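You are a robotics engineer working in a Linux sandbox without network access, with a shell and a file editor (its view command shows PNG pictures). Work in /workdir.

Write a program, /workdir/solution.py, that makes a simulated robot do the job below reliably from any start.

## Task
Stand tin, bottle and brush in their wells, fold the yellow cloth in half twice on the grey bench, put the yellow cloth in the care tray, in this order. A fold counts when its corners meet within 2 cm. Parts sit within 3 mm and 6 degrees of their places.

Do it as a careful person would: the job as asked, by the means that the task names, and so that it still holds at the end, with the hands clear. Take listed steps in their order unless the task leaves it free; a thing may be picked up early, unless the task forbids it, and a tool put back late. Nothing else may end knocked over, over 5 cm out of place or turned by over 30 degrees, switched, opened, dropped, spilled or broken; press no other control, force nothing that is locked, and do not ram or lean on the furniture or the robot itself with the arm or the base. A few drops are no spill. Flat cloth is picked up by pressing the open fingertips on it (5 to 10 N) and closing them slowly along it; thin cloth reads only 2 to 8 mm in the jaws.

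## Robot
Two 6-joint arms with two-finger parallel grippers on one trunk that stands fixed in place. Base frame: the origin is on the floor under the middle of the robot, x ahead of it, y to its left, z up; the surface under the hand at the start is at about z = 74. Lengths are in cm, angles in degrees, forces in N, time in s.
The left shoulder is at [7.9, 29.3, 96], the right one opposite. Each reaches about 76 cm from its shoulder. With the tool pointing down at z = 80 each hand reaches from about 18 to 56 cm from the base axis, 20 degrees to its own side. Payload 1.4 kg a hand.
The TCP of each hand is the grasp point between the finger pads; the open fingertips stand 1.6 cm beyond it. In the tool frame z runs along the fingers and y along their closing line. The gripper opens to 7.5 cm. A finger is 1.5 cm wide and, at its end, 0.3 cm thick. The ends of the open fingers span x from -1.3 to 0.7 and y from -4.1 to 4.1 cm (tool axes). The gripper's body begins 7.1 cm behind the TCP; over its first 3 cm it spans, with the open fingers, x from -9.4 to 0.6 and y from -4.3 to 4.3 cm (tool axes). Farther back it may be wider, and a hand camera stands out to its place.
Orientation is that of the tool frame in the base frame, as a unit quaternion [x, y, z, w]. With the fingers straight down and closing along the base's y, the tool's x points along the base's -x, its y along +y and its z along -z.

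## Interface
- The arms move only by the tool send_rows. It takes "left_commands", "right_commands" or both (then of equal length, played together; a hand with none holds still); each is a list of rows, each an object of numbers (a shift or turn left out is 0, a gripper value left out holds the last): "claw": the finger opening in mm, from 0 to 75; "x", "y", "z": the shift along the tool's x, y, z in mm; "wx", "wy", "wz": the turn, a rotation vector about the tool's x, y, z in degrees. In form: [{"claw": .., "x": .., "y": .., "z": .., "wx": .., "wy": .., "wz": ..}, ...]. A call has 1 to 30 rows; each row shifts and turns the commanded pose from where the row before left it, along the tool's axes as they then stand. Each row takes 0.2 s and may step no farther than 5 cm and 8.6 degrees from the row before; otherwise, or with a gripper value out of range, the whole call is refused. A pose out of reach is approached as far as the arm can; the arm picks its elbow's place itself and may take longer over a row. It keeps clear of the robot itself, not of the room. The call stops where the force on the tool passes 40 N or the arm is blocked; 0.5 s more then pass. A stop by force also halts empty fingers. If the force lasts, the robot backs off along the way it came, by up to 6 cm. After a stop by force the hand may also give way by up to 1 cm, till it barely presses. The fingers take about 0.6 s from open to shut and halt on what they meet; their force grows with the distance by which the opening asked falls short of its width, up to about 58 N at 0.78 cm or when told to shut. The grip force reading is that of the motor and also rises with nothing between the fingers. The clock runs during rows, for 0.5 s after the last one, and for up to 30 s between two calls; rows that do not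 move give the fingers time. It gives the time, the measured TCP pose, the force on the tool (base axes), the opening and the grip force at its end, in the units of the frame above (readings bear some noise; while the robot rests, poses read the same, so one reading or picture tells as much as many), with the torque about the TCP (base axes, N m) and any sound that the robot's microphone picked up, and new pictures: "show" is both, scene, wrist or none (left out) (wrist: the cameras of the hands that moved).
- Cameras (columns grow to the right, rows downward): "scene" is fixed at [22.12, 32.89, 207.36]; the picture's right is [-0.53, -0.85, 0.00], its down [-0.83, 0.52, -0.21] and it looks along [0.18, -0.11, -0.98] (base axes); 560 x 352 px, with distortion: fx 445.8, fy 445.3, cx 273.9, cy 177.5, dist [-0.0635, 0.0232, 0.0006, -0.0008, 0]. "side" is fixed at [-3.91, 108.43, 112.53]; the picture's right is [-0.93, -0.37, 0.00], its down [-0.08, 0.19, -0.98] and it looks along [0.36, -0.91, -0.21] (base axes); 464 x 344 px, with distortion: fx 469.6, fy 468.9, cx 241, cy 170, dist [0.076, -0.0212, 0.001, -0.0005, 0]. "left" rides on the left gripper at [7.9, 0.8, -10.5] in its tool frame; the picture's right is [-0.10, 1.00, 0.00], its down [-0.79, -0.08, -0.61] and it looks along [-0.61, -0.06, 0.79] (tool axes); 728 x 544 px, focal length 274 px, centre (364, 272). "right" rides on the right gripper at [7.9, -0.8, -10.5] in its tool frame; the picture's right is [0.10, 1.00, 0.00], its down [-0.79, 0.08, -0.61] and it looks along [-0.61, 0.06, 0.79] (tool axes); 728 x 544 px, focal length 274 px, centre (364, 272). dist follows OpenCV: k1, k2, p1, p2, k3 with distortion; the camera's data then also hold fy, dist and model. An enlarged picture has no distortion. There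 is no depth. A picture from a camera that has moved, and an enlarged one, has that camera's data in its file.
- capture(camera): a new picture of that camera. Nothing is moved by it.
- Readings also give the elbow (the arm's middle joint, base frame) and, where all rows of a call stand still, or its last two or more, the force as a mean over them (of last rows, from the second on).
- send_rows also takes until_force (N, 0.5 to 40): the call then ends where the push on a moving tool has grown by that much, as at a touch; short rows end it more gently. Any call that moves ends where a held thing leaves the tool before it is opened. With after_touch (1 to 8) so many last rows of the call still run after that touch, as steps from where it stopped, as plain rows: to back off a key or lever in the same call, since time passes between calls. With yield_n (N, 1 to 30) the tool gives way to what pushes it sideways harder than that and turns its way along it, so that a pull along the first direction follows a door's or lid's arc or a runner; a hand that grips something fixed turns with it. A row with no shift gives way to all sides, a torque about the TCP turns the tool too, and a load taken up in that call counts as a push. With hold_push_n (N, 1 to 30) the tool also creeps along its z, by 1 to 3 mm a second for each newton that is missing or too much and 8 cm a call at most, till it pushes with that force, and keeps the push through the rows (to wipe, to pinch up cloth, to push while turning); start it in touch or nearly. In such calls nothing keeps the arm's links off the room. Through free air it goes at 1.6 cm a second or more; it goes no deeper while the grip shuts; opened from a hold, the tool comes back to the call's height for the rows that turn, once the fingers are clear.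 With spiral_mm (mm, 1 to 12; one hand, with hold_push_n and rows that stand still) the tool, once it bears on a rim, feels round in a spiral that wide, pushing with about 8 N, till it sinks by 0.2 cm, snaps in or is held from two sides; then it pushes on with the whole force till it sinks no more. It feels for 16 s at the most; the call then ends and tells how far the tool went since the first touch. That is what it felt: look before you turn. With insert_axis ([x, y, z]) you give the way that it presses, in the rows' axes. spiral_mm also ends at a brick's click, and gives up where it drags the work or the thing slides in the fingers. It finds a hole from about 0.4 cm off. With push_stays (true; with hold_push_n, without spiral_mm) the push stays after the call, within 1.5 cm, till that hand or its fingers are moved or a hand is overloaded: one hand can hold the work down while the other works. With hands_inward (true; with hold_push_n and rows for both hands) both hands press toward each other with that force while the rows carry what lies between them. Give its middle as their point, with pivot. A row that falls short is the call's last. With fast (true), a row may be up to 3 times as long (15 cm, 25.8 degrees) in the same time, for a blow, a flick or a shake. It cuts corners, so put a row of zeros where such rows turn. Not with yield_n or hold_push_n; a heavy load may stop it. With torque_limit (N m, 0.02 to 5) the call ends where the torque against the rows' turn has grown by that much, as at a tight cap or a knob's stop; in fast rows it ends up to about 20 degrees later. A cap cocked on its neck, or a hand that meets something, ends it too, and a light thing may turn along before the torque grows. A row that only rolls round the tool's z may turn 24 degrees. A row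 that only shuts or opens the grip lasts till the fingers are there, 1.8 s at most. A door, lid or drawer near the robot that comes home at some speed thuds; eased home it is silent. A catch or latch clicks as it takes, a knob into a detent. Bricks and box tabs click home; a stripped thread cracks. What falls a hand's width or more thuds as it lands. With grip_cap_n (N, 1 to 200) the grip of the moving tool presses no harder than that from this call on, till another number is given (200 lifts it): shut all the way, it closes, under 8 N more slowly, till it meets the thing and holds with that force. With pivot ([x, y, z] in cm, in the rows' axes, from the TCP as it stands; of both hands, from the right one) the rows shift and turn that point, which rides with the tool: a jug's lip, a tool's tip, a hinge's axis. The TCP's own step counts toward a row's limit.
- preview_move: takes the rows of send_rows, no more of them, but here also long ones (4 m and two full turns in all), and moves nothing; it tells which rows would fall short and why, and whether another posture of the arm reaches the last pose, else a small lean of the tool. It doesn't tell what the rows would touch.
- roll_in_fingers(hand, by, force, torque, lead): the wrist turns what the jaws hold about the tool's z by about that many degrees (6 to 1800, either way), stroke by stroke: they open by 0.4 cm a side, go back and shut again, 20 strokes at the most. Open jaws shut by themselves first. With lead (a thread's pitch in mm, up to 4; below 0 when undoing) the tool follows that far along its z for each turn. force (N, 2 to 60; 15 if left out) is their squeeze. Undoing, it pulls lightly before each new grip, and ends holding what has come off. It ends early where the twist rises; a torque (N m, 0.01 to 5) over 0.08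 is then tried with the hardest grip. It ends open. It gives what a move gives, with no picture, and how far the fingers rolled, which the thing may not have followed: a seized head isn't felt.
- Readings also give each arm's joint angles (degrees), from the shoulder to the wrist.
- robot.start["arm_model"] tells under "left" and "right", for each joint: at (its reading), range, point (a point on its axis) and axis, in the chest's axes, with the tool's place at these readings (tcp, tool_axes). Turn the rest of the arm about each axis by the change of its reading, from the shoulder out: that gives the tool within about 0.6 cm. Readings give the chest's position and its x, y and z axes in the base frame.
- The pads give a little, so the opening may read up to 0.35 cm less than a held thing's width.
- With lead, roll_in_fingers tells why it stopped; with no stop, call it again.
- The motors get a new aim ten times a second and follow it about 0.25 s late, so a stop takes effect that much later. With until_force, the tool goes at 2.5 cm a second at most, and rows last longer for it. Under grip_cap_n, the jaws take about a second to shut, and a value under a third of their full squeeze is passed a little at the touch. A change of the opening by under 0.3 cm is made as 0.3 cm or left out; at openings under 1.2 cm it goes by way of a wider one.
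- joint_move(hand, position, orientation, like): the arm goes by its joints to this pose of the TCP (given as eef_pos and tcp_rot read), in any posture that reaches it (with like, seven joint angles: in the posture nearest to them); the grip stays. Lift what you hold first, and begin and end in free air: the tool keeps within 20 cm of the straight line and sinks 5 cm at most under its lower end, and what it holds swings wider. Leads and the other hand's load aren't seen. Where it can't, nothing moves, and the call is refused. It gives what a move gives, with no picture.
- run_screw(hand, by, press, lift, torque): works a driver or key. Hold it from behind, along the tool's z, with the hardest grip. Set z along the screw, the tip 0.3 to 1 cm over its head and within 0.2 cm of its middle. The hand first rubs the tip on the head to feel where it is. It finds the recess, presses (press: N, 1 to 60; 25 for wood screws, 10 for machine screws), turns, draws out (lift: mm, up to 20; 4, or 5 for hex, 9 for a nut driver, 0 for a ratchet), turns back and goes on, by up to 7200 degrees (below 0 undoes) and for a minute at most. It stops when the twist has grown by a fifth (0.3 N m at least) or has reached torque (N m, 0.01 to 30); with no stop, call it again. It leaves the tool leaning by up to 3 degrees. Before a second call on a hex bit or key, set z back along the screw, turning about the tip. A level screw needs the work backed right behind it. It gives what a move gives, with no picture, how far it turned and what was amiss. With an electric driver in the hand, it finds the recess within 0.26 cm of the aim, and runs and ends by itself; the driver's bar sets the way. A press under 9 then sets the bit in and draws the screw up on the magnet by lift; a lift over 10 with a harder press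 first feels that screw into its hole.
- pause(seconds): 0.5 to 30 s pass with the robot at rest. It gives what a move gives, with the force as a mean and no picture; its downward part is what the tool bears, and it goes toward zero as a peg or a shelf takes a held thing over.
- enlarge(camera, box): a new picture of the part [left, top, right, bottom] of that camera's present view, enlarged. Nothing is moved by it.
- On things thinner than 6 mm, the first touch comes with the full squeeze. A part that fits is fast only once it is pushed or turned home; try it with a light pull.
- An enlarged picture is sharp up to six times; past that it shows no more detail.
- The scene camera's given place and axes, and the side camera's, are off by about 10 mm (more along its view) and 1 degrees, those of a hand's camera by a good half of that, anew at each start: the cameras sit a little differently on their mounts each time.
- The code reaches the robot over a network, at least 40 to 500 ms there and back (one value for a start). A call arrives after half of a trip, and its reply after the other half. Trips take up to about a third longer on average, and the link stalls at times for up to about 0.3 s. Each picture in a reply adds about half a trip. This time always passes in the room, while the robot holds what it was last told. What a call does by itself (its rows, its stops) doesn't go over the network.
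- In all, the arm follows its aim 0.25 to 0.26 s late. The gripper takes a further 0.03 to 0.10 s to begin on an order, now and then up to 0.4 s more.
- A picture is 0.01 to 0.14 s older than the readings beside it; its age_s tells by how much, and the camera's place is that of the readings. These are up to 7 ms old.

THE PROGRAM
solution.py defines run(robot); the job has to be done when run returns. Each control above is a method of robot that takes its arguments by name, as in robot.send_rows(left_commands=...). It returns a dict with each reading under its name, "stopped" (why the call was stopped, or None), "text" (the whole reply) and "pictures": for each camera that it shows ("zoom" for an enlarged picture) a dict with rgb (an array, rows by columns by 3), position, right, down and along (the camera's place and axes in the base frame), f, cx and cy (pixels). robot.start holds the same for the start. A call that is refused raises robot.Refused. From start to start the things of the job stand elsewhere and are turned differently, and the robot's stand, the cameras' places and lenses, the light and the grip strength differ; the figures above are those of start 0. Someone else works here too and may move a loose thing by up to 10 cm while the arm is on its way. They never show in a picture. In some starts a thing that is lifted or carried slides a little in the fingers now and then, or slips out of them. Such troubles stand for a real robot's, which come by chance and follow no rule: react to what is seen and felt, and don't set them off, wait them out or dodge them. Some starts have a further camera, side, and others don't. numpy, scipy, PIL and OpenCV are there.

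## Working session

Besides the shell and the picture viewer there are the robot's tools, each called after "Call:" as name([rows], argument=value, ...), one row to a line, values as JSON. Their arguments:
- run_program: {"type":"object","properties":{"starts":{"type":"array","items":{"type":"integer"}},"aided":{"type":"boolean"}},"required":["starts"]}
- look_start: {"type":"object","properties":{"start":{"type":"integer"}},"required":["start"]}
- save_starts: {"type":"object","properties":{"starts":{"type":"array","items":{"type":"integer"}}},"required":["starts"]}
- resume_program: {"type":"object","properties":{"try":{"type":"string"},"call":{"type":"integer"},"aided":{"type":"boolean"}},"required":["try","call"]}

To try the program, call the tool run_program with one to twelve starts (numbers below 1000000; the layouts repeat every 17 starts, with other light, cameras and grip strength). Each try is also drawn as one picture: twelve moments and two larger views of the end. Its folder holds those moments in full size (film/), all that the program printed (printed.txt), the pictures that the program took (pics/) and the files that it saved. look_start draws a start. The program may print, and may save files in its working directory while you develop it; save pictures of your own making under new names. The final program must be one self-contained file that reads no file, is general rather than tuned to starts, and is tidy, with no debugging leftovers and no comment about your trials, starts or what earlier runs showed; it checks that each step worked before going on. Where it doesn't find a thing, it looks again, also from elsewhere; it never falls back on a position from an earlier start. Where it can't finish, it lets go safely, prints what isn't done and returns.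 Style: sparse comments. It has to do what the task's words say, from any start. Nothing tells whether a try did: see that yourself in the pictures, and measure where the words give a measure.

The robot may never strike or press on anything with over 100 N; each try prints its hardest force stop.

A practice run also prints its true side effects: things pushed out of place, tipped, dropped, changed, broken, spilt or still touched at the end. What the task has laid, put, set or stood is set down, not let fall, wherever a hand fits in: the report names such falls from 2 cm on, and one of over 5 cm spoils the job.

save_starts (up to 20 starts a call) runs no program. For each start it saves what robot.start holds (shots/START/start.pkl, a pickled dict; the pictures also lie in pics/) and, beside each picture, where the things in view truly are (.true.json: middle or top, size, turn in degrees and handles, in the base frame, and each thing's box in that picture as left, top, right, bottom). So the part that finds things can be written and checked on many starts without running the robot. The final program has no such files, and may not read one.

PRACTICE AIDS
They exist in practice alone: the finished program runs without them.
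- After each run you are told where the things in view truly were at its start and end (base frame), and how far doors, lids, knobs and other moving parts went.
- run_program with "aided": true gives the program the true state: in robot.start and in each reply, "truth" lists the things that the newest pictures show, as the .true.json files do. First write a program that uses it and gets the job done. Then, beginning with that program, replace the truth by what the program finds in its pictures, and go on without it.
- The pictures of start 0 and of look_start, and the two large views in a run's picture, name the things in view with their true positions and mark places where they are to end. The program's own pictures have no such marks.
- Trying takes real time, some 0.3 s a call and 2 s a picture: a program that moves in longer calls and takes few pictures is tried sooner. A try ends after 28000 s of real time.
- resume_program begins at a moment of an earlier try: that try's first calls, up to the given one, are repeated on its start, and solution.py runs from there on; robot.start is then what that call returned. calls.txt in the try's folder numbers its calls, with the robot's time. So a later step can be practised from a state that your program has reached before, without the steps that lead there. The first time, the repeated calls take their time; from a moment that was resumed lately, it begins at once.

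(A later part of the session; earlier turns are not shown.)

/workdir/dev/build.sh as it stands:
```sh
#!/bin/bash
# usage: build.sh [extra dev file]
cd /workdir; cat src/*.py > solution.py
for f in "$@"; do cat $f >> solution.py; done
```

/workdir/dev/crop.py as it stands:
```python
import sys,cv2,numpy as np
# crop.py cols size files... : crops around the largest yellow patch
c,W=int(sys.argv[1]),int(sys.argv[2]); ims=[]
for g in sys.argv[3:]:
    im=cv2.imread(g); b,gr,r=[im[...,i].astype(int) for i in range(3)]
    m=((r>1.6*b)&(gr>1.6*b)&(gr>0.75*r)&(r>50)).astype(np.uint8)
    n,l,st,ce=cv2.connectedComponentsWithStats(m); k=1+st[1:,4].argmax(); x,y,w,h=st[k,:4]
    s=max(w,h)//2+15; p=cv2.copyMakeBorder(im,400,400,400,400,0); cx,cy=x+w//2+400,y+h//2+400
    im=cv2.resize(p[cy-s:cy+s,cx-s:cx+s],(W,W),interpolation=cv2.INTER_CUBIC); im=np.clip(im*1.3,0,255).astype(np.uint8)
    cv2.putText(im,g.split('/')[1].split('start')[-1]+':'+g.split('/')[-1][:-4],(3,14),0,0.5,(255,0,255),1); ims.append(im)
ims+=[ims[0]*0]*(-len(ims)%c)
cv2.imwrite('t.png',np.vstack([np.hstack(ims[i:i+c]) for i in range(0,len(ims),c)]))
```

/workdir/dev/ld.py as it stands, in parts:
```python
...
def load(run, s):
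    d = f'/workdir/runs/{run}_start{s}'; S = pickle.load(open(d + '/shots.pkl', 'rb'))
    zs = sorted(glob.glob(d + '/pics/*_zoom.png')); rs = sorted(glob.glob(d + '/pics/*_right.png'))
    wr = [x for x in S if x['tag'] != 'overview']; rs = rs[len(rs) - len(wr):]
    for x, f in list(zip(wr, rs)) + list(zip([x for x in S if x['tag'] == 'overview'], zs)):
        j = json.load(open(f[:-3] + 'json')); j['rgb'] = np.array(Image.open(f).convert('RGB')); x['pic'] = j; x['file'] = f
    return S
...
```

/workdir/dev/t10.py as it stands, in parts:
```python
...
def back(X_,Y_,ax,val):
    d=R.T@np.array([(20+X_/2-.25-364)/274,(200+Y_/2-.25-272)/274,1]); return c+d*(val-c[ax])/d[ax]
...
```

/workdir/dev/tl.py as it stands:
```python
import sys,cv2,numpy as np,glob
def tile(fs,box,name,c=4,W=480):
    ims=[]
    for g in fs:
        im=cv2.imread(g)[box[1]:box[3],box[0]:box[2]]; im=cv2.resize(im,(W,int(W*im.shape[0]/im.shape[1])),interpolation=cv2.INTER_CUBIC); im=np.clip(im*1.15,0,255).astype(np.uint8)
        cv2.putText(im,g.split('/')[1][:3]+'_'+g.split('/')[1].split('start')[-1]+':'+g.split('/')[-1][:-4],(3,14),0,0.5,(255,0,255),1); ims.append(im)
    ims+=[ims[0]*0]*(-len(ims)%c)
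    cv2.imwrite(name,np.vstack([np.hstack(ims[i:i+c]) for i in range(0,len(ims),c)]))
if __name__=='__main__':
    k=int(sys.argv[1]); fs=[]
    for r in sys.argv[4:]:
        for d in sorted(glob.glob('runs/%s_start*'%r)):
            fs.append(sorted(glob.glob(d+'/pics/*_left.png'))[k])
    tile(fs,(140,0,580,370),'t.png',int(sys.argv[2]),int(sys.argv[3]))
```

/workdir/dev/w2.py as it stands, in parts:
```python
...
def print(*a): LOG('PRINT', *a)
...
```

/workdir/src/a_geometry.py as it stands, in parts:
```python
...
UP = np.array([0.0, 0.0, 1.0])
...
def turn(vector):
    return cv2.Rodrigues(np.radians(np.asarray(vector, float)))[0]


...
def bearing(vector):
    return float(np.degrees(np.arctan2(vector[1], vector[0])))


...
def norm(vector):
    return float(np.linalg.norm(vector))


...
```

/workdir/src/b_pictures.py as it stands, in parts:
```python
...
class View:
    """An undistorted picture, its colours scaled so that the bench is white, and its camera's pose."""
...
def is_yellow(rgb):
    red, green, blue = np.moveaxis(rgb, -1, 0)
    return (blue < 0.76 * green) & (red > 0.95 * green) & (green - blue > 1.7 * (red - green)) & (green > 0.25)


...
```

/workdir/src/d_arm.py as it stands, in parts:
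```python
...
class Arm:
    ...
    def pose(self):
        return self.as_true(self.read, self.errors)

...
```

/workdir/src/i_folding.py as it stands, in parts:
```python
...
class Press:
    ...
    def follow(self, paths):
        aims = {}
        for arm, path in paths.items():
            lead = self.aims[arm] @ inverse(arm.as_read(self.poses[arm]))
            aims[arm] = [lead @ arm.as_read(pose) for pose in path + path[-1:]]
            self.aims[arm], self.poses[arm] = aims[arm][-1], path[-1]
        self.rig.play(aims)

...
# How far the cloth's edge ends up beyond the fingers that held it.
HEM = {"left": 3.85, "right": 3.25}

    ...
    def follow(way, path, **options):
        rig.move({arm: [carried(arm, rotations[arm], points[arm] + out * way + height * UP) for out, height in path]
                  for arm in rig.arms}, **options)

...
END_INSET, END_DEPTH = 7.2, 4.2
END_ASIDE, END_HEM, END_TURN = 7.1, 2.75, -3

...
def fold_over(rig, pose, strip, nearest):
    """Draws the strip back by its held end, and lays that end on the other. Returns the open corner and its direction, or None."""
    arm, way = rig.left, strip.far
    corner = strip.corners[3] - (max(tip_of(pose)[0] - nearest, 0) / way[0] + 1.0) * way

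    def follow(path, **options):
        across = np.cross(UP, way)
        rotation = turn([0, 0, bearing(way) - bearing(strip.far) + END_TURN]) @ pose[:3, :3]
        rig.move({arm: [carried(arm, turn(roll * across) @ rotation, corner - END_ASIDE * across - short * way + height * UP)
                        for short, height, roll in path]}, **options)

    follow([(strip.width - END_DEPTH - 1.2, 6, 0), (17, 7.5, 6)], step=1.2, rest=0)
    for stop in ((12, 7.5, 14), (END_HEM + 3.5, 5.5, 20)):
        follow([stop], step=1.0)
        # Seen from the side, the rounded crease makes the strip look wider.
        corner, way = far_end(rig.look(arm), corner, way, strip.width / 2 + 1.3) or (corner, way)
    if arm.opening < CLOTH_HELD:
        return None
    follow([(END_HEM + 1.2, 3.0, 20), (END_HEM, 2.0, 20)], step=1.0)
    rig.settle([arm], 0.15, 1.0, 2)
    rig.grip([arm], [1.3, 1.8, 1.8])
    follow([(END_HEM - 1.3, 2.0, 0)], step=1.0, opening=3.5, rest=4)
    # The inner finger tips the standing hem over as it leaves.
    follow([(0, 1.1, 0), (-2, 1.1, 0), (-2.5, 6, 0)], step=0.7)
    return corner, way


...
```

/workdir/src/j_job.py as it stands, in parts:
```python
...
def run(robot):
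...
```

View /workdir/t.png

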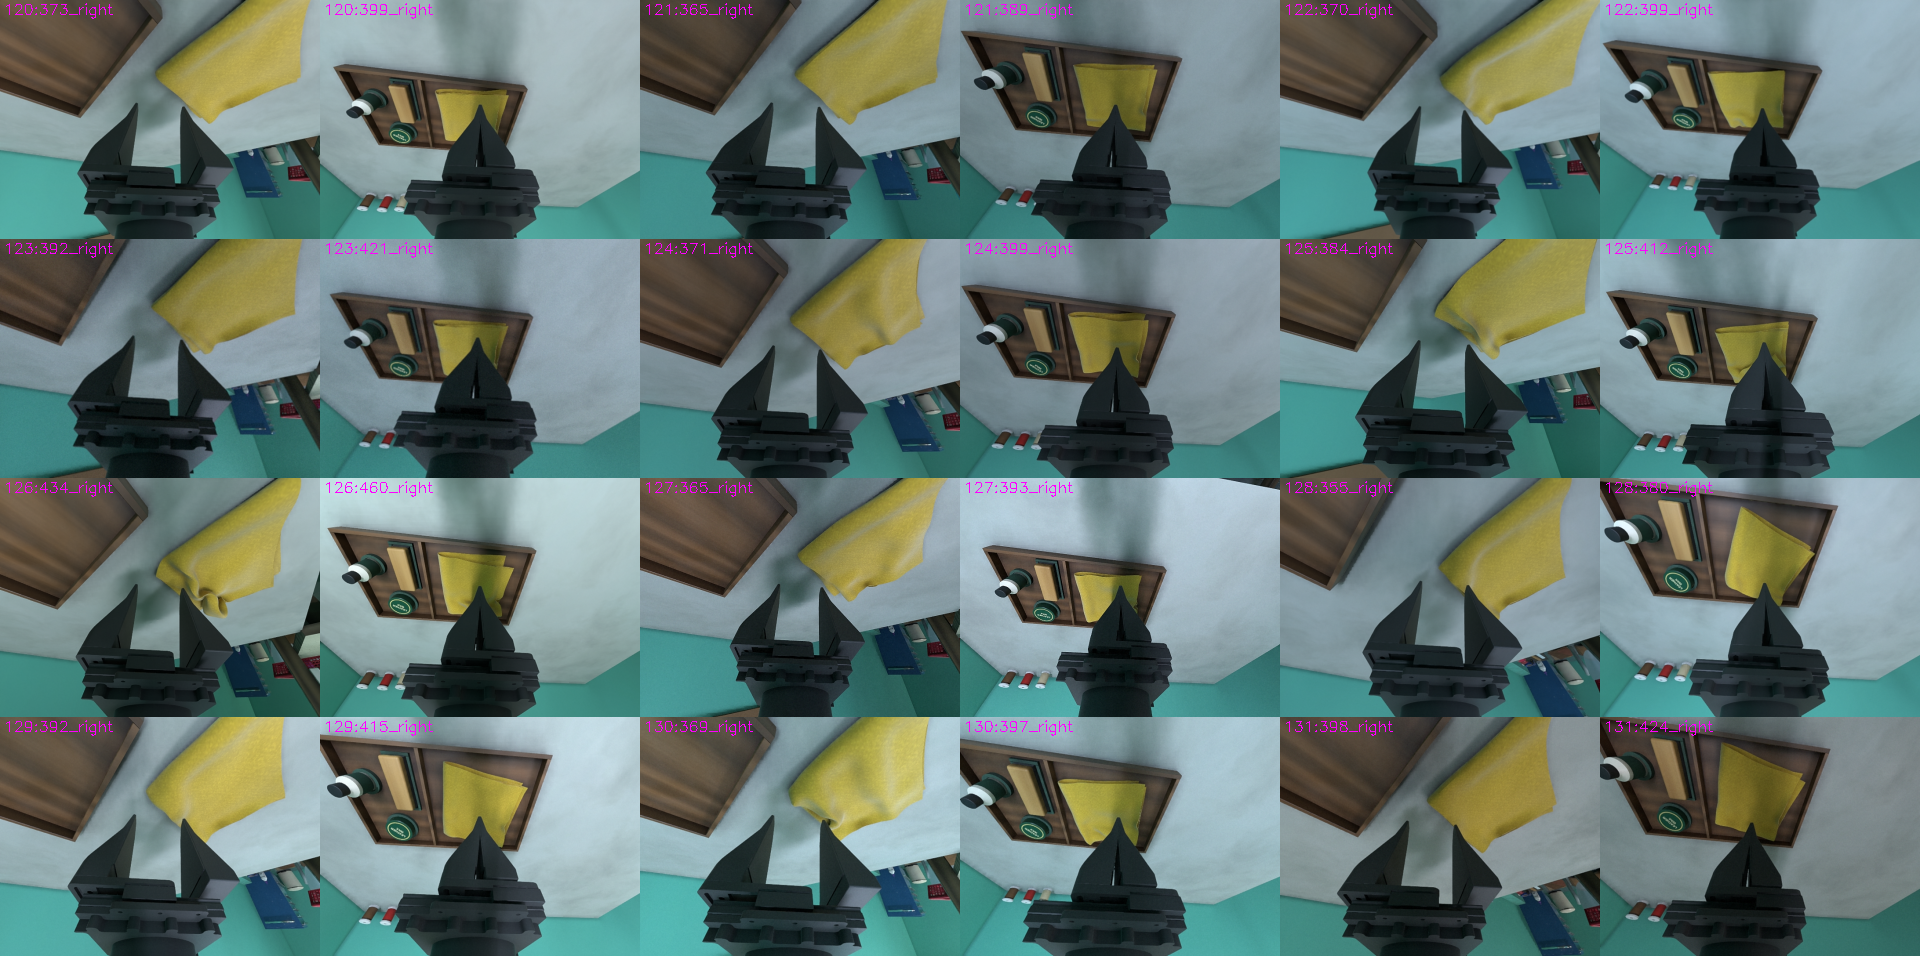

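```bash
cd /workdir; grep -n "is_yellow" src/*.py; cat > dev/m2.py <<'E'
import sys,glob,json,cv2,numpy as np
from PIL import Image
src=''.join(open(f).read() for f in sorted(glob.glob('src/*.py'))); exec(src)
def y2(rgb):
    red, green, blue = np.moveaxis(rgb, -1, 0)
    return (blue < 0.76 * green) & (red > 0.95 * green) & (green - blue > 1.7 * (red - green)) & (green > 0.25) | (blue < 0.55 * green) & (red > 0.82 * green) & (red < green) & (green > 0.14)
for f,pts in (('runs/077_start125/pics/304_left.png',[(535,127)]),('runs/077_start127/pics/309_left.png',[(458,182)]),('runs/077_start127/pics/291_left.png',[(442,182)]),('runs/077_start126/pics/376_left.png',[(385,170)]),('runs/077_start126/pics/356_left.png',[(448,180)])):
    p=json.load(open(f[:-4]+'.json')); p['rgb']=np.array(Image.open(f).convert('RGB')); v=View(p,np.eye(4))
    for x,y in pts: print(f[5:],v.rgb[y-2:y+3,x-2:x+3].mean((0,1)).round(2))
res=[]
for f in sorted(glob.glob('runs/077_start*/pics/*.png')):
    p=json.load(open(f[:-4]+'.json')); p['rgb']=np.array(Image.open(f).convert('RGB')); v=View(p,np.eye(4))
    o=lambda m:cv2.morphologyEx(m.astype(np.uint8),cv2.MORPH_OPEN,np.ones((3,3),np.uint8))
    a,b=o(is_yellow(v.rgb)),o(y2(v.rgb))
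    far=cv2.dilate(a,np.ones((41,41),np.uint8))==0
    res.append((int((b&~a&1).sum()),int((b[far]).sum()),f))
res.sort(reverse=True); print(res[:10]); res.sort(key=lambda r:-r[1]); print(res[:10])
E
time python3 dev/m2.py
```

```text
src/b_pictures.py:73:def is_yellow(rgb):
src/h_cloth.py:21:    return outlines(view, is_yellow(view.rgb), False, BENCH + height)
src/h_cloth.py:54:    cloth = cv2.dilate(is_yellow(view.rgb).astype(np.uint8), np.ones((7, 7), np.uint8))
077_start125/pics/304_left.png [0.41 0.46 0.17]
077_start127/pics/309_left.png [0.34 0.36 0.11]
077_start127/pics/291_left.png [0.36 0.39 0.13]
077_start126/pics/376_left.png [0.25 0.27 0.05]
077_start126/pics/356_left.png [0.38 0.4  0.13]
[(2509, 77, 'runs/077_start127/pics/237_right.png'), (2390, 14, 'runs/077_start126/pics/300_right.png'), (2178, 0, 'runs/077_start127/pics/291_left.png'), (2177, 0, 'runs/077_start125/pics/252_right.png'), (2021, 0, 'runs/077_start126/pics/299_left.png'), (2015, 0, 'runs/077_start126/pics/376_left.png'), (1851, 0, 'runs/077_start127/pics/307_left.png'), (1847, 0, 'runs/077_start128/pics/228_right.png'), (1819, 196, 'runs/077_start126/pics/297_right.png'), (1794, 98, 'runs/077_start128/pics/225_right.png')]
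[(922, 443, 'runs/077_start131/pics/196_right.png'), (837, 400, 'runs/077_start131/pics/193_right.png'), (678, 316, 'runs/077_start131/pics/187_right.png'), (858, 251, 'runs/077_start131/pics/170_right.png'), (1819, 196, 'runs/077_start126/pics/297_right.png'), (451, 173, 'runs/077_start131/pics/177_right.png'), (721, 147, 'runs/077_start131/pics/180_right.png'), (278, 103, 'runs/077_start123/pics/179_right.png'), (1794, 98, 'runs/077_start128/pics/225_right.png'), (223, 97, 'runs/077_start123/pics/193_right.png')]
real	0m21.282s
user	0m19.929s
sys	0m0.858s
```

```bash
cd /workdir; cp -r src bak/src_w; python3 - <<'E'
p='src/b_pictures.py'
s=open(p).read()
s=s.replace('''    return (blue < 0.76 * green) & (red > 0.95 * green) & (green - blue > 1.7 * (red - green)) & (green > 0.25)
''','''    lit, shaded = (blue < 0.76 * green) & (red > 0.95 * green), (blue < 0.55 * green) & (red > 0.84 * green)
    return (lit | shaded) & (green - blue > 1.7 * (red - green)) & (green > 0.25)
''')
open(p,'w').write(s)
p='src/i_folding.py'
s=open(p).read()
s=s.replace('END_ASIDE, END_HEM, END_TURN = 7.1, 2.75, -3','END_ASIDE, END_HEM = 7.1, 2.75')
s=s.replace('HEM = {"left": 3.85, "right": 3.25}','HEM = {"left": 3.85, "right": 3.55}')
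s=s.replace('''    def follow(path, **options):
        across = np.cross(UP, way)
        rotation = turn([0, 0, bearing(way) - bearing(strip.far) + END_TURN]) @ pose[:3, :3]''','''    def follow(path, twist=0, **options):
        across = np.cross(UP, way)
        rotation = turn([0, 0, bearing(way) - bearing(strip.far) + twist]) @ pose[:3, :3]''')
s=s.replace('''    follow([(strip.width - END_DEPTH - 1.2, 6, 0), (17, 7.5, 6)], step=1.2, rest=0)
    for stop in ((12, 7.5, 14), (END_HEM + 3.5, 5.5, 20)):
        follow([stop], step=1.0)
''','''    # The twist leads the creased side of the end, so that it does not curl back.
    follow([(strip.width - END_DEPTH - 1.2, 6, 0), (17, 7.5, 6)], 5, step=1.2, rest=0)
    for stop, twist in (((12, 7.5, 14), 5), ((END_HEM + 3.5, 5.5, 20), 2)):
        follow([stop], twist, step=1.0)
''')
open(p,'w').write(s)
E
dev/build.sh; python3 dev/undef.py | grep -v "unused local"; diff -r src bak/src_w
```

```text
unused globals ['run']
stored never read set()
max line 140
diff -r src/b_pictures.py bak/src_w/b_pictures.py
75,76c75
<     lit, shaded = (blue < 0.76 * green) & (red > 0.95 * green), (blue < 0.55 * green) & (red > 0.84 * green)
<     return (lit | shaded) & (green - blue > 1.7 * (red - green)) & (green > 0.25)
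---
>     return (blue < 0.76 * green) & (red > 0.95 * green) & (green - blue > 1.7 * (red - green)) & (green > 0.25)
diff -r src/i_folding.py bak/src_w/i_folding.py
221c221
< HEM = {"left": 3.85, "right": 3.55}
---
> HEM = {"left": 3.85, "right": 3.25}
307c307
< END_ASIDE, END_HEM = 7.1, 2.75
---
> END_ASIDE, END_HEM, END_TURN = 7.1, 2.75, -3
381c381
<     def follow(path, twist=0, **options):
---
>     def follow(path, **options):
383c383
<         rotation = turn([0, 0, bearing(way) - bearing(strip.far) + twist]) @ pose[:3, :3]
---
>         rotation = turn([0, 0, bearing(way) - bearing(strip.far) + END_TURN]) @ pose[:3, :3]
387,390c387,389
<     # The twist leads the creased side of the end, so that it does not curl back.
<     follow([(strip.width - END_DEPTH - 1.2, 6, 0), (17, 7.5, 6)], 5, step=1.2, rest=0)
<     for stop, twist in (((12, 7.5, 14), 5), ((END_HEM + 3.5, 5.5, 20), 2)):
<         follow([stop], twist, step=1.0)
---
>     follow([(strip.width - END_DEPTH - 1.2, 6, 0), (17, 7.5, 6)], step=1.2, rest=0)
>     for stop in ((12, 7.5, 14), (END_HEM + 3.5, 5.5, 20)):
>         follow([stop], step=1.0)
```

Call:
run_program(starts=[132,133,134,135,136,137,138,139,140,141,142,143])

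```text
start 132: the program ran to its end; ended at 558 s after 342 calls; force stops 0; side effects: none; picture: runs/078_start132/film.png
truly, at the start (base frame, cm): green wax tin middle [22.8, -9.5, 75.2], turned -77.0 degrees; wooden polishing brush middle [25.7, -21.7, 75.4], turned -22.0 degrees; leather cream bottle middle [27.9, -33.0, 77.4], turned -72.0 degrees; yellow cloth middle [41.5, 23.7, 74.1], its own corners [[33.1, 44.2, 74.1], [21.5, 16.2, 74.1], [49.3, 4.1, 74.1], [60.9, 31.9, 74.1]], 100% lying open; grey bench top [58.7, -4.7, 74.0], turned -90.0 degrees; care tray top [42.5, -12.0, 74.6], turned -90.0 degrees; wooden care tray middle [42.5, -19.2, 75.2], turned -90.0 degrees
truly, at the end (base frame, cm): green wax tin middle [48.1, -29.8, 75.8], turned -136.0 degrees; wooden polishing brush middle [38.3, -26.7, 76.0], turned -90.0 degrees; leather cream bottle middle [38.4, -33.2, 78.0], turned -71.0 degrees; yellow cloth middle [42.3, -12.1, 75.2], its own corners [[35.7, -3.7, 74.8], [36.2, -4.1, 76.0], [36.5, -5.4, 75.7], [35.6, -4.2, 74.7]], 26% lying open; grey bench top [58.7, -4.7, 74.0], turned -90.0 degrees; care tray top [42.5, -12.0, 74.6], turned -90.0 degrees; white charger middle [12.7, 86.8, 86.6], turned -90.0 degrees; wooden care tray middle [42.5, -19.2, 75.2], turned -90.0 degrees
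All steps are done.

start 133: the program ran to its end; ended at 491 s after 343 calls; force stops 0; side effects: none; picture: runs/078_start133/film.png
truly, at the start (base frame, cm): green wax tin middle [34.4, -5.9, 75.2], turned -117.0 degrees; wooden polishing brush middle [36.1, -17.8, 75.4], turned -19.0 degrees; leather cream bottle middle [37.7, -32.2, 77.4], turned -96.0 degrees; yellow cloth middle [48.2, 19.6, 74.1], its own corners [[31.8, 34.5, 74.1], [33.3, 4.3, 74.1], [63.7, 5.2, 74.1], [62.1, 35.5, 74.1]], 100% lying open; grey bench top [68.7, -4.7, 74.0], turned -90.0 degrees; care tray top [52.5, -12.0, 74.6], turned -90.0 degrees; wooden care tray middle [52.5, -19.2, 75.2], turned -90.0 degrees
truly, at the end (base frame, cm): green wax tin middle [58.0, -29.7, 75.8], turned -155.0 degrees; wooden polishing brush middle [48.3, -26.6, 76.0], turned -91.0 degrees; leather cream bottle middle [48.3, -33.3, 78.0], turned -95.0 degrees; yellow cloth middle [52.7, -12.9, 75.0], its own corners [[44.1, -8.0, 74.8], [44.9, -4.8, 74.7], [45.3, -5.7, 74.9], [44.7, -8.6, 74.7]], 29% lying open; grey bench top [68.7, -4.7, 74.0], turned -90.0 degrees; care tray top [52.5, -12.0, 74.6], turned -90.0 degrees; glue brush middle [9.2, 75.6, 76.3], turned -170.0 degrees; white charger middle [22.7, 86.8, 86.6], turned -90.0 degrees; wooden care tray middle [52.4, -19.2, 75.2], turned -90.0 degrees; crusted glue pot middle [-13.1, 84.6, 81.3], turned 180.0 degrees; glue-caked board middle [-13.3, 84.6, 77.0], turned -179.0 degrees
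All steps are done.

start 134: the program ran to its end; ended at 498 s after 341 calls; force stops 0; side effects: none; picture: runs/078_start134/film.png
truly, at the start (base frame, cm): green wax tin middle [32.6, -10.8, 75.2], turned -93.0 degrees; wooden polishing brush middle [34.5, -19.2, 75.4], turned -69.0 degrees; leather cream bottle middle [37.6, -32.3, 77.4], turned -64.0 degrees; yellow cloth middle [47.9, 20.5, 74.1], its own corners [[33.9, 37.7, 74.1], [30.8, 7.7, 74.1], [60.9, 3.9, 74.1], [64.1, 34.0, 74.1]], 100% lying open; grey bench top [68.7, -4.7, 74.0], turned -90.0 degrees; care tray top [52.5, -12.0, 74.6], turned -90.0 degrees; wooden care tray middle [52.5, -19.2, 75.2], turned -90.0 degrees
truly, at the end (base frame, cm): green wax tin middle [58.1, -29.8, 75.8], turned -123.0 degrees; wooden polishing brush middle [48.5, -26.6, 76.0], turned -90.0 degrees; leather cream bottle middle [48.5, -33.3, 78.0], turned -64.0 degrees; yellow cloth middle [53.7, -10.5, 75.2], its own corners [[49.5, -2.0, 75.4], [49.2, -1.5, 76.9], [48.6, -2.0, 76.3], [49.7, -1.9, 75.3]], 26% lying open; grey bench top [68.7, -4.7, 74.0], turned -90.0 degrees; care tray top [52.5, -12.0, 74.6], turned -90.0 degrees; glue brush middle [9.2, 75.6, 76.3], turned -170.0 degrees; white charger middle [22.7, 86.8, 86.6], turned -90.0 degrees; crusted glue pot middle [-13.1, 84.6, 81.3], turned 180.0 degrees; wooden care tray middle [52.5, -19.2, 75.2], turned -90.0 degrees; glue-caked board middle [-13.3, 84.6, 77.0], turned -179.0 degrees
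Not done: put the cloth in the tray (the cloth does not lie within the tray).

start 135: the program ran to its end; ended at 621 s after 370 calls; force stops 0; side effects: none; picture: runs/078_start135/film.png
truly, at the start (base frame, cm): green wax tin middle [40.1, -14.1, 75.2], turned -82.0 degrees; wooden polishing brush middle [39.8, -29.2, 75.4], turned -110.0 degrees; leather cream bottle middle [41.8, -39.3, 77.4], turned -67.0 degrees; yellow cloth middle [57.4, 11.6, 74.1], its own corners [[41.8, 27.4, 74.1], [41.7, -2.9, 74.1], [72.0, -3.6, 74.1], [72.2, 26.6, 74.1]], 100% lying open; grey bench top [73.7, -14.7, 74.0], turned -90.0 degrees; care tray top [57.5, -22.0, 74.6], turned -90.0 degrees; wooden care tray middle [57.5, -29.2, 75.2], turned -90.0 degrees
truly, at the end (base frame, cm): green wax tin middle [63.1, -39.8, 75.8], turned -112.0 degrees; wooden polishing brush middle [53.4, -36.7, 76.0], turned -90.0 degrees; leather cream bottle middle [53.5, -43.3, 78.0], turned -68.0 degrees; yellow cloth middle [57.2, -22.0, 75.1], its own corners [[50.3, -14.7, 74.8], [50.0, -15.0, 75.3], [49.6, -15.1, 75.6], [49.7, -14.8, 74.7]], 27% lying open; grey bench top [73.7, -14.7, 74.0], turned -90.0 degrees; care tray top [57.5, -22.0, 74.6], turned -90.0 degrees; glue brush middle [14.2, 65.6, 76.3], turned -170.0 degrees; white charger middle [27.7, 76.8, 86.6], turned -90.0 degrees; crusted glue pot middle [-8.1, 74.6, 81.3], turned 180.0 degrees; glue-caked board middle [-8.3, 74.6, 77.0], turned -179.0 degrees; wooden care tray middle [57.5, -29.2, 75.2], turned -90.0 degrees
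All steps are done.

start 136: the program ran to its end; ended at 519 s after 349 calls; force stops 0; side effects: none; picture: runs/078_start136/film.png
truly, at the start (base frame, cm): green wax tin middle [28.4, 0.7, 75.2], turned -108.0 degrees; wooden polishing brush middle [29.3, -17.4, 75.4], turned 47.0 degrees; leather cream bottle middle [30.2, -25.4, 77.4], turned -87.0 degrees; yellow cloth middle [41.6, 27.6, 74.1], its own corners [[28.5, 45.5, 74.1], [23.9, 15.6, 74.1], [53.9, 10.4, 74.1], [58.4, 40.3, 74.1]], 100% lying open; grey bench top [63.8, 0.3, 74.0], turned -90.0 degrees; care tray top [47.5, -7.0, 74.6], turned -90.0 degrees; wooden care tray middle [47.5, -14.2, 75.2], turned -90.0 degrees
truly, at the end (base frame, cm): green wax tin middle [53.0, -24.8, 75.8], turned -160.0 degrees; wooden polishing brush middle [43.3, -21.7, 76.0], turned 90.0 degrees; leather cream bottle middle [43.4, -28.3, 78.0], turned -119.0 degrees; yellow cloth middle [45.4, -9.3, 75.2], its own corners [[37.8, -2.7, 74.8], [37.8, -2.6, 75.6], [37.7, -3.3, 75.7], [37.7, -2.9, 74.7]], 26% lying open; grey bench top [63.8, 0.3, 74.0], turned -90.0 degrees; care tray top [47.5, -7.0, 74.6], turned -90.0 degrees; glue brush middle [4.2, 80.6, 76.3], turned -170.0 degrees; white charger middle [17.7, 91.8, 86.6], turned -90.0 degrees; wooden care tray middle [47.5, -14.2, 75.2], turned -90.0 degrees
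All steps are done.

start 137: the program ran to its end; ended at 528 s after 371 calls; force stops 0; side effects: none; picture: runs/078_start137/film.png
truly, at the start (base frame, cm): green wax tin middle [38.7, -9.0, 75.2], turned -86.0 degrees; wooden polishing brush middle [40.3, -30.0, 75.4], turned 2.0 degrees; leather cream bottle middle [38.3, -39.3, 77.4], turned -66.0 degrees; yellow cloth middle [53.2, 15.3, 74.1], its own corners [[37.3, 30.7, 74.1], [37.8, 0.5, 74.1], [68.2, 0.4, 74.1], [67.6, 30.7, 74.1]], 100% lying open; grey bench top [73.7, -9.7, 74.0], turned -90.0 degrees; care tray top [57.5, -17.0, 74.6], turned -90.0 degrees; wooden care tray middle [57.5, -24.2, 75.2], turned -90.0 degrees
truly, at the end (base frame, cm): green wax tin middle [63.1, -34.7, 75.8], turned -126.0 degrees; wooden polishing brush middle [53.5, -31.5, 76.0], turned 90.0 degrees; leather cream bottle middle [53.4, -38.2, 78.0], turned -55.0 degrees; yellow cloth middle [55.8, -18.0, 75.1], its own corners [[47.7, -12.5, 76.6], [48.2, -11.0, 76.0], [48.4, -12.2, 76.1], [47.7, -12.9, 76.1]], 28% lying open; grey bench top [73.7, -9.7, 74.0], turned -90.0 degrees; care tray top [57.5, -17.0, 74.6], turned -90.0 degrees; wooden care tray middle [57.5, -24.2, 75.2], turned -90.0 degrees
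All steps are done.

start 138: the program ran to its end; ended at 684 s after 373 calls; force stops 0; side effects: none; picture: runs/078_start138/film.png
truly, at the start (base frame, cm): green wax tin middle [35.9, -5.9, 75.2], turned -87.0 degrees; wooden polishing brush middle [34.9, -18.1, 75.4], turned 150.0 degrees; leather cream bottle middle [33.8, -34.1, 77.4], turned -108.0 degrees; yellow cloth middle [53.1, 21.5, 74.1], its own corners [[38.0, 37.8, 74.1], [36.9, 7.5, 74.1], [67.3, 5.8, 74.1], [68.4, 36.1, 74.1]], 100% lying open; grey bench top [68.7, -4.7, 74.0], turned -90.0 degrees; care tray top [52.5, -12.0, 74.6], turned -90.0 degrees; wooden care tray middle [52.5, -19.2, 75.2], turned -90.0 degrees
truly, at the end (base frame, cm): green wax tin middle [58.1, -29.8, 75.8], turned -128.0 degrees; wooden polishing brush middle [48.3, -26.5, 76.0], turned 90.0 degrees; leather cream bottle middle [48.5, -33.3, 78.0], turned -109.0 degrees; yellow cloth middle [52.0, -12.6, 75.2], its own corners [[45.3, -5.2, 74.9], [44.9, -5.6, 75.5], [44.3, -6.3, 75.7], [45.4, -5.3, 74.7]], 25% lying open; grey bench top [68.7, -4.7, 74.0], turned -90.0 degrees; care tray top [52.5, -12.0, 74.6], turned -90.0 degrees; glue brush middle [9.2, 75.6, 76.3], turned -170.0 degrees; white charger middle [22.7, 86.8, 86.6], turned -90.0 degrees; wooden care tray middle [52.5, -19.2, 75.2], turned -90.0 degrees
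All steps are done.

start 139: the program ran to its end; ended at 517 s after 351 calls; force stops 0; side effects: none; picture: runs/078_start139/film.png
truly, at the start (base frame, cm): green wax tin middle [37.1, -15.5, 75.2], turned -101.0 degrees; wooden polishing brush middle [39.1, -28.6, 75.4], turned -126.0 degrees; leather cream bottle middle [42.6, -36.1, 77.4], turned -73.0 degrees; yellow cloth middle [54.0, 18.8, 74.1], its own corners [[37.0, 33.1, 74.1], [39.7, 2.9, 74.1], [70.0, 5.0, 74.1], [67.3, 35.2, 74.1]], 100% lying open; grey bench top [73.7, -9.7, 74.0], turned -90.0 degrees; care tray top [57.5, -17.0, 74.6], turned -90.0 degrees
truly, at the end (base frame, cm): green wax tin middle [63.1, -34.7, 75.8], turned -130.0 degrees; wooden polishing brush middle [53.4, -31.7, 76.0], turned -90.0 degrees; leather cream bottle middle [53.5, -38.3, 78.0], turned -53.0 degrees; yellow cloth middle [57.1, -16.7, 75.1], its own corners [[50.0, -9.4, 74.8], [49.8, -9.9, 75.4], [49.8, -10.4, 75.6], [48.7, -9.9, 74.8]], 27% lying open; grey bench top [73.7, -9.7, 74.0], turned -90.0 degrees; care tray top [57.5, -17.0, 74.6], turned -90.0 degrees; glue brush middle [14.2, 70.6, 76.3], turned -170.0 degrees; white charger middle [27.7, 81.8, 86.6], turned -90.0 degrees; crusted glue pot middle [-8.1, 79.6, 81.3], turned 180.0 degrees; glue-caked board middle [-8.3, 79.6, 77.0], turned -179.0 degrees; wooden care tray middle [57.5, -24.2, 75.2], turned -90.0 degrees
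All steps are done.

start 140: the program ran to its end; ended at 627 s after 368 calls; force stops 0; side effects: none; picture: runs/078_start140/film.png
truly, at the start (base frame, cm): green wax tin middle [39.8, -11.7, 75.2], turned -80.0 degrees; wooden polishing brush middle [40.3, -25.4, 75.4], turned -136.0 degrees; leather cream bottle middle [42.4, -36.7, 77.4], turned -73.0 degrees; yellow cloth middle [53.2, 19.4, 74.1], its own corners [[37.5, 35.1, 74.1], [37.6, 4.8, 74.1], [67.9, 4.3, 74.1], [67.9, 34.5, 74.1]], 100% lying open; grey bench top [73.7, -9.7, 74.0], turned -90.0 degrees; care tray top [57.5, -17.0, 74.6], turned -90.0 degrees
truly, at the end (base frame, cm): green wax tin middle [63.1, -34.7, 75.8], turned -110.0 degrees; wooden polishing brush middle [53.5, -31.5, 76.0], turned -90.0 degrees; leather cream bottle middle [53.5, -38.3, 78.0], turned -73.0 degrees; yellow cloth middle [58.2, -16.2, 75.1], its own corners [[52.1, -7.9, 74.8], [52.3, -7.6, 75.7], [52.7, -8.3, 75.7], [51.7, -8.4, 74.7]], 27% lying open; grey bench top [73.7, -9.7, 74.0], turned -90.0 degrees; care tray top [57.5, -17.0, 74.6], turned -90.0 degrees; glue brush middle [14.2, 70.6, 76.3], turned -170.0 degrees; white charger middle [27.7, 81.8, 86.6], turned -90.0 degrees; crusted glue pot middle [-8.1, 79.6, 81.3], turned 180.0 degrees; glue-caked board middle [-8.3, 79.6, 77.0], turned -179.0 degrees; wooden care tray middle [57.5, -24.2, 75.2], turned -90.0 degrees
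All steps are done.

start 141: the program ran to its end; ended at 507 s after 355 calls; force stops 0; side effects: none; picture: runs/078_start141/film.png
truly, at the start (base frame, cm): green wax tin middle [39.3, -16.3, 75.2], turned -105.0 degrees; wooden polishing brush middle [40.0, -29.9, 75.4], turned 47.0 degrees; leather cream bottle middle [40.9, -39.4, 77.4], turned -84.0 degrees; yellow cloth middle [54.2, 11.4, 74.1], its own corners [[38.5, 27.1, 74.1], [38.6, -3.2, 74.1], [69.0, -3.6, 74.1], [68.8, 26.6, 74.1]], 100% lying open; grey bench top [73.8, -9.7, 74.0], turned -90.0 degrees; care tray top [57.5, -17.0, 74.6], turned -90.0 degrees
truly, at the end (base frame, cm): green wax tin middle [63.1, -34.6, 75.8], turned -135.0 degrees; wooden polishing brush middle [53.5, -31.5, 76.0], turned 90.0 degrees; leather cream bottle middle [53.4, -38.2, 78.0], turned -80.0 degrees; yellow cloth middle [57.7, -16.4, 75.1], its own corners [[51.4, -8.3, 74.9], [53.0, -7.1, 75.6], [52.6, -8.2, 75.6], [51.2, -8.6, 74.8]], 27% lying open; grey bench top [73.8, -9.7, 74.0], turned -90.0 degrees; care tray top [57.5, -17.0, 74.6], turned -90.0 degrees; glue brush middle [14.2, 70.6, 76.3], turned -170.0 degrees; wooden care tray middle [57.5, -24.2, 75.2], turned -90.0 degrees
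All steps are done.

start 142: the program ran to its end; ended at 538 s after 326 calls; force stops 0; side effects: none; picture: runs/078_start142/film.png
truly, at the start (base frame, cm): green wax tin middle [35.3, -5.2, 75.2], turned -113.0 degrees; wooden polishing brush middle [34.1, -18.5, 75.4], turned -114.0 degrees; leather cream bottle middle [36.0, -28.0, 77.4], turned -86.0 degrees; yellow cloth middle [53.0, 25.0, 74.1], its own corners [[33.6, 35.8, 74.1], [42.0, 6.7, 74.1], [71.3, 14.5, 74.1], [63.0, 43.6, 74.1]], 100% lying open; grey bench top [68.8, 0.3, 74.0], turned -90.0 degrees; care tray top [52.5, -7.0, 74.6], turned -90.0 degrees; wooden care tray middle [52.5, -14.2, 75.2], turned -90.0 degrees
truly, at the end (base frame, cm): green wax tin middle [58.1, -24.8, 75.8], turned -145.0 degrees; wooden polishing brush middle [48.4, -21.7, 76.0], turned -90.0 degrees; leather cream bottle middle [48.4, -28.3, 78.0], turned -92.0 degrees; yellow cloth middle [52.6, -6.9, 75.2], its own corners [[44.7, -0.3, 74.8], [44.9, -0.8, 75.6], [45.0, -1.8, 75.6], [44.1, -0.6, 74.7]], 26% lying open; grey bench top [68.8, 0.3, 74.0], turned -90.0 degrees; care tray top [52.5, -7.0, 74.6], turned -90.0 degrees; glue brush middle [9.2, 80.6, 76.3], turned -170.0 degrees; white charger middle [22.7, 91.8, 86.6], turned -90.0 degrees; wooden care tray middle [52.5, -14.2, 75.2], turned -90.0 degrees
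All steps are done.

start 143: the program ran to its end; ended at 499 s after 368 calls; force stops 0; side effects: none; picture: runs/078_start143/film.png
truly, at the start (base frame, cm): green wax tin middle [39.6, -16.5, 75.2], turned -90.0 degrees; wooden polishing brush middle [39.1, -28.1, 75.4], turned 129.0 degrees; leather cream bottle middle [39.2, -36.9, 77.4], turned -101.0 degrees; yellow cloth middle [55.9, 14.1, 74.1], its own corners [[36.8, 25.4, 74.1], [44.4, -3.9, 74.1], [74.0, 3.2, 74.1], [66.4, 32.5, 74.1]], 100% lying open; grey bench top [73.7, -9.7, 74.0], turned -90.0 degrees; care tray top [57.5, -17.0, 74.6], turned -90.0 degrees; wooden care tray middle [57.5, -24.2, 75.2], turned -90.0 degrees
truly, at the end (base frame, cm): green wax tin middle [63.1, -34.7, 75.8], turned -120.0 degrees; wooden polishing brush middle [53.5, -31.6, 76.0], turned 90.0 degrees; leather cream bottle middle [53.5, -38.2, 78.0], turned -101.0 degrees; yellow cloth middle [57.3, -17.4, 75.1], its own corners [[50.3, -10.3, 74.9], [49.9, -10.5, 75.3], [50.0, -10.8, 75.6], [49.2, -10.6, 74.7]], 27% lying open; grey bench top [73.7, -9.7, 74.0], turned -90.0 degrees; care tray top [57.5, -17.0, 74.6], turned -90.0 degrees; glue brush middle [14.2, 70.6, 76.3], turned -170.0 degrees; white charger middle [27.7, 81.8, 86.6], turned -90.0 degrees; crusted glue pot middle [-8.1, 79.6, 81.3], turned 180.0 degrees; glue-caked board middle [-8.3, 79.6, 77.0], turned -179.0 degrees; wooden care tray middle [57.5, -24.2, 75.2], turned -90.0 degrees
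All steps are done.
```

```bash
cd /workdir; cat > dev/cd2.py <<'E'
import numpy as np, itertools, sys
def show(D):
  for k,(m,c) in D.items():
    c=np.array(c); a=np.arctan2(*((c[0]+c[3])[:2]/2-m)[::-1])-np.radians(45); u=np.array([np.cos(a),np.sin(a)]); v=np.array([-u[1],u[0]])
    d={(i,j):np.linalg.norm(c[i]-c[j]) for i,j in itertools.combinations(range(4),2)}
    top=((c[1]+c[2])/2-(c[0]+c[3])/2)[:2]; f=lambda w:'(%.1f %.1f)'%(w[:2]@u,w[:2]@v)
    print(k,'max %.2f'%max(d.values()),'flat %.2f'%max(np.linalg.norm((c[i]-c[j])[:2]) for i,j in d),'top-bot',f(top),'LT-LB',f(c[0]-c[3]),'RT-RB',f(c[1]-c[2]),'dir %.0f'%np.degrees(a))
if __name__=='__main__': show({
132:([42.3,-12.1],[[35.7,-3.7,74.8],[36.2,-4.1,76.0],[36.5,-5.4,75.7],[35.6,-4.2,74.7]]),
133:([52.7,-12.9],[[44.1,-8.0,74.8],[44.9,-4.8,74.7],[45.3,-5.7,74.9],[44.7,-8.6,74.7]]),
134:([53.7,-10.5],[[49.5,-2.0,75.4],[49.2,-1.5,76.9],[48.6,-2.0,76.3],[49.7,-1.9,75.3]]),
135:([57.2,-22.0],[[50.3,-14.7,74.8],[50.0,-15.0,75.3],[49.6,-15.1,75.6],[49.7,-14.8,74.7]]),
136:([45.4,-9.3],[[37.8,-2.7,74.8],[37.8,-2.6,75.6],[37.7,-3.3,75.7],[37.7,-2.9,74.7]]),
137:([55.8,-18.0],[[47.7,-12.5,76.6],[48.2,-11.0,76.0],[48.4,-12.2,76.1],[47.7,-12.9,76.1]]),
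138:([52.0,-12.6],[[45.3,-5.2,74.9],[44.9,-5.6,75.5],[44.3,-6.3,75.7],[45.4,-5.3,74.7]]),
139:([57.1,-16.7],[[50.0,-9.4,74.8],[49.8,-9.9,75.4],[49.8,-10.4,75.6],[48.7,-9.9,74.8]]),
140:([58.2,-16.2],[[52.1,-7.9,74.8],[52.3,-7.6,75.7],[52.7,-8.3,75.7],[51.7,-8.4,74.7]]),
141:([57.7,-16.4],[[51.4,-8.3,74.9],[53.0,-7.1,75.6],[52.6,-8.2,75.6],[51.2,-8.6,74.8]]),
142:([52.6,-6.9],[[44.7,-0.3,74.8],[44.9,-0.8,75.6],[45.0,-1.8,75.6],[44.1,-0.6,74.7]]),
143:([57.3,-17.4],[[50.3,-10.3,74.9],[49.9,-10.5,75.3],[50.0,-10.8,75.6],[49.2,-10.6,74.7]])})
E
python3 dev/cd2.py
cat > dev/v3.py <<'E'
import sys,glob,subprocess
sys.path.insert(0,'dev')
from tl import tile
D=sorted(glob.glob('runs/%s_start*'%sys.argv[1]))
L=[sorted(glob.glob(d+'/pics/*_left.png'))[-4:] for d in D]
tile([l[0] for l in L],(220,0,728,340),'t1.png',6,320)
tile([l[2] for l in L],(140,0,580,370),'t2.png',6,320)
subprocess.run(['python3','dev/crop.py','6','320']+[l[3] for l in L])
import cv2,numpy as np
cv2.imwrite('t3.png',np.vstack([cv2.imread(f) for f in ('t1.png','t2.png','t.png')]))
R=[sorted(glob.glob(d+'/pics/*_right.png'))[-1] for d in D]
tile(R,(100,40,640,400),'t4.png',4,480)
E
python3 dev/v3.py 078
```

```text
132 max 2.08 flat 1.88 top-bot (-0.7 -0.8) LT-LB (0.5 -0.0) RT-RB (1.3 0.4) dir 84
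133 max 3.81 flat 3.81 top-bot (2.7 -1.5) LT-LB (0.7 0.4) RT-RB (1.0 0.1) dir 106
134 max 1.72 flat 1.10 top-bot (-0.0 0.7) LT-LB (-0.2 0.2) RT-RB (0.7 -0.4) dir 71
135 max 1.14 flat 0.81 top-bot (-0.3 0.2) LT-LB (0.1 -0.6) RT-RB (0.1 -0.4) dir 90
136 max 1.09 flat 0.71 top-bot (-0.1 0.0) LT-LB (0.2 -0.1) RT-RB (0.7 -0.2) dir 95
137 max 1.97 flat 1.96 top-bot (1.0 -0.8) LT-LB (0.4 -0.1) RT-RB (1.2 -0.0) dir 102
138 max 1.79 flat 1.49 top-bot (-0.7 0.7) LT-LB (0.1 0.1) RT-RB (0.7 -0.6) dir 87
139 max 1.45 flat 1.39 top-bot (-0.5 -0.4) LT-LB (0.4 -1.3) RT-RB (0.5 -0.0) dir 93
140 max 1.42 flat 1.00 top-bot (0.3 -0.6) LT-LB (0.5 -0.3) RT-RB (0.6 0.5) dir 83
141 max 2.48 flat 2.34 top-bot (1.0 -1.4) LT-LB (0.3 -0.2) RT-RB (1.1 -0.3) dir 84
142 max 1.75 flat 1.53 top-bot (-0.9 -0.4) LT-LB (0.2 -0.6) RT-RB (1.0 -0.0) dir 97
143 max 1.22 flat 1.14 top-bot (-0.2 -0.2) LT-LB (0.3 -1.1) RT-RB (0.3 0.1) dir 92
```

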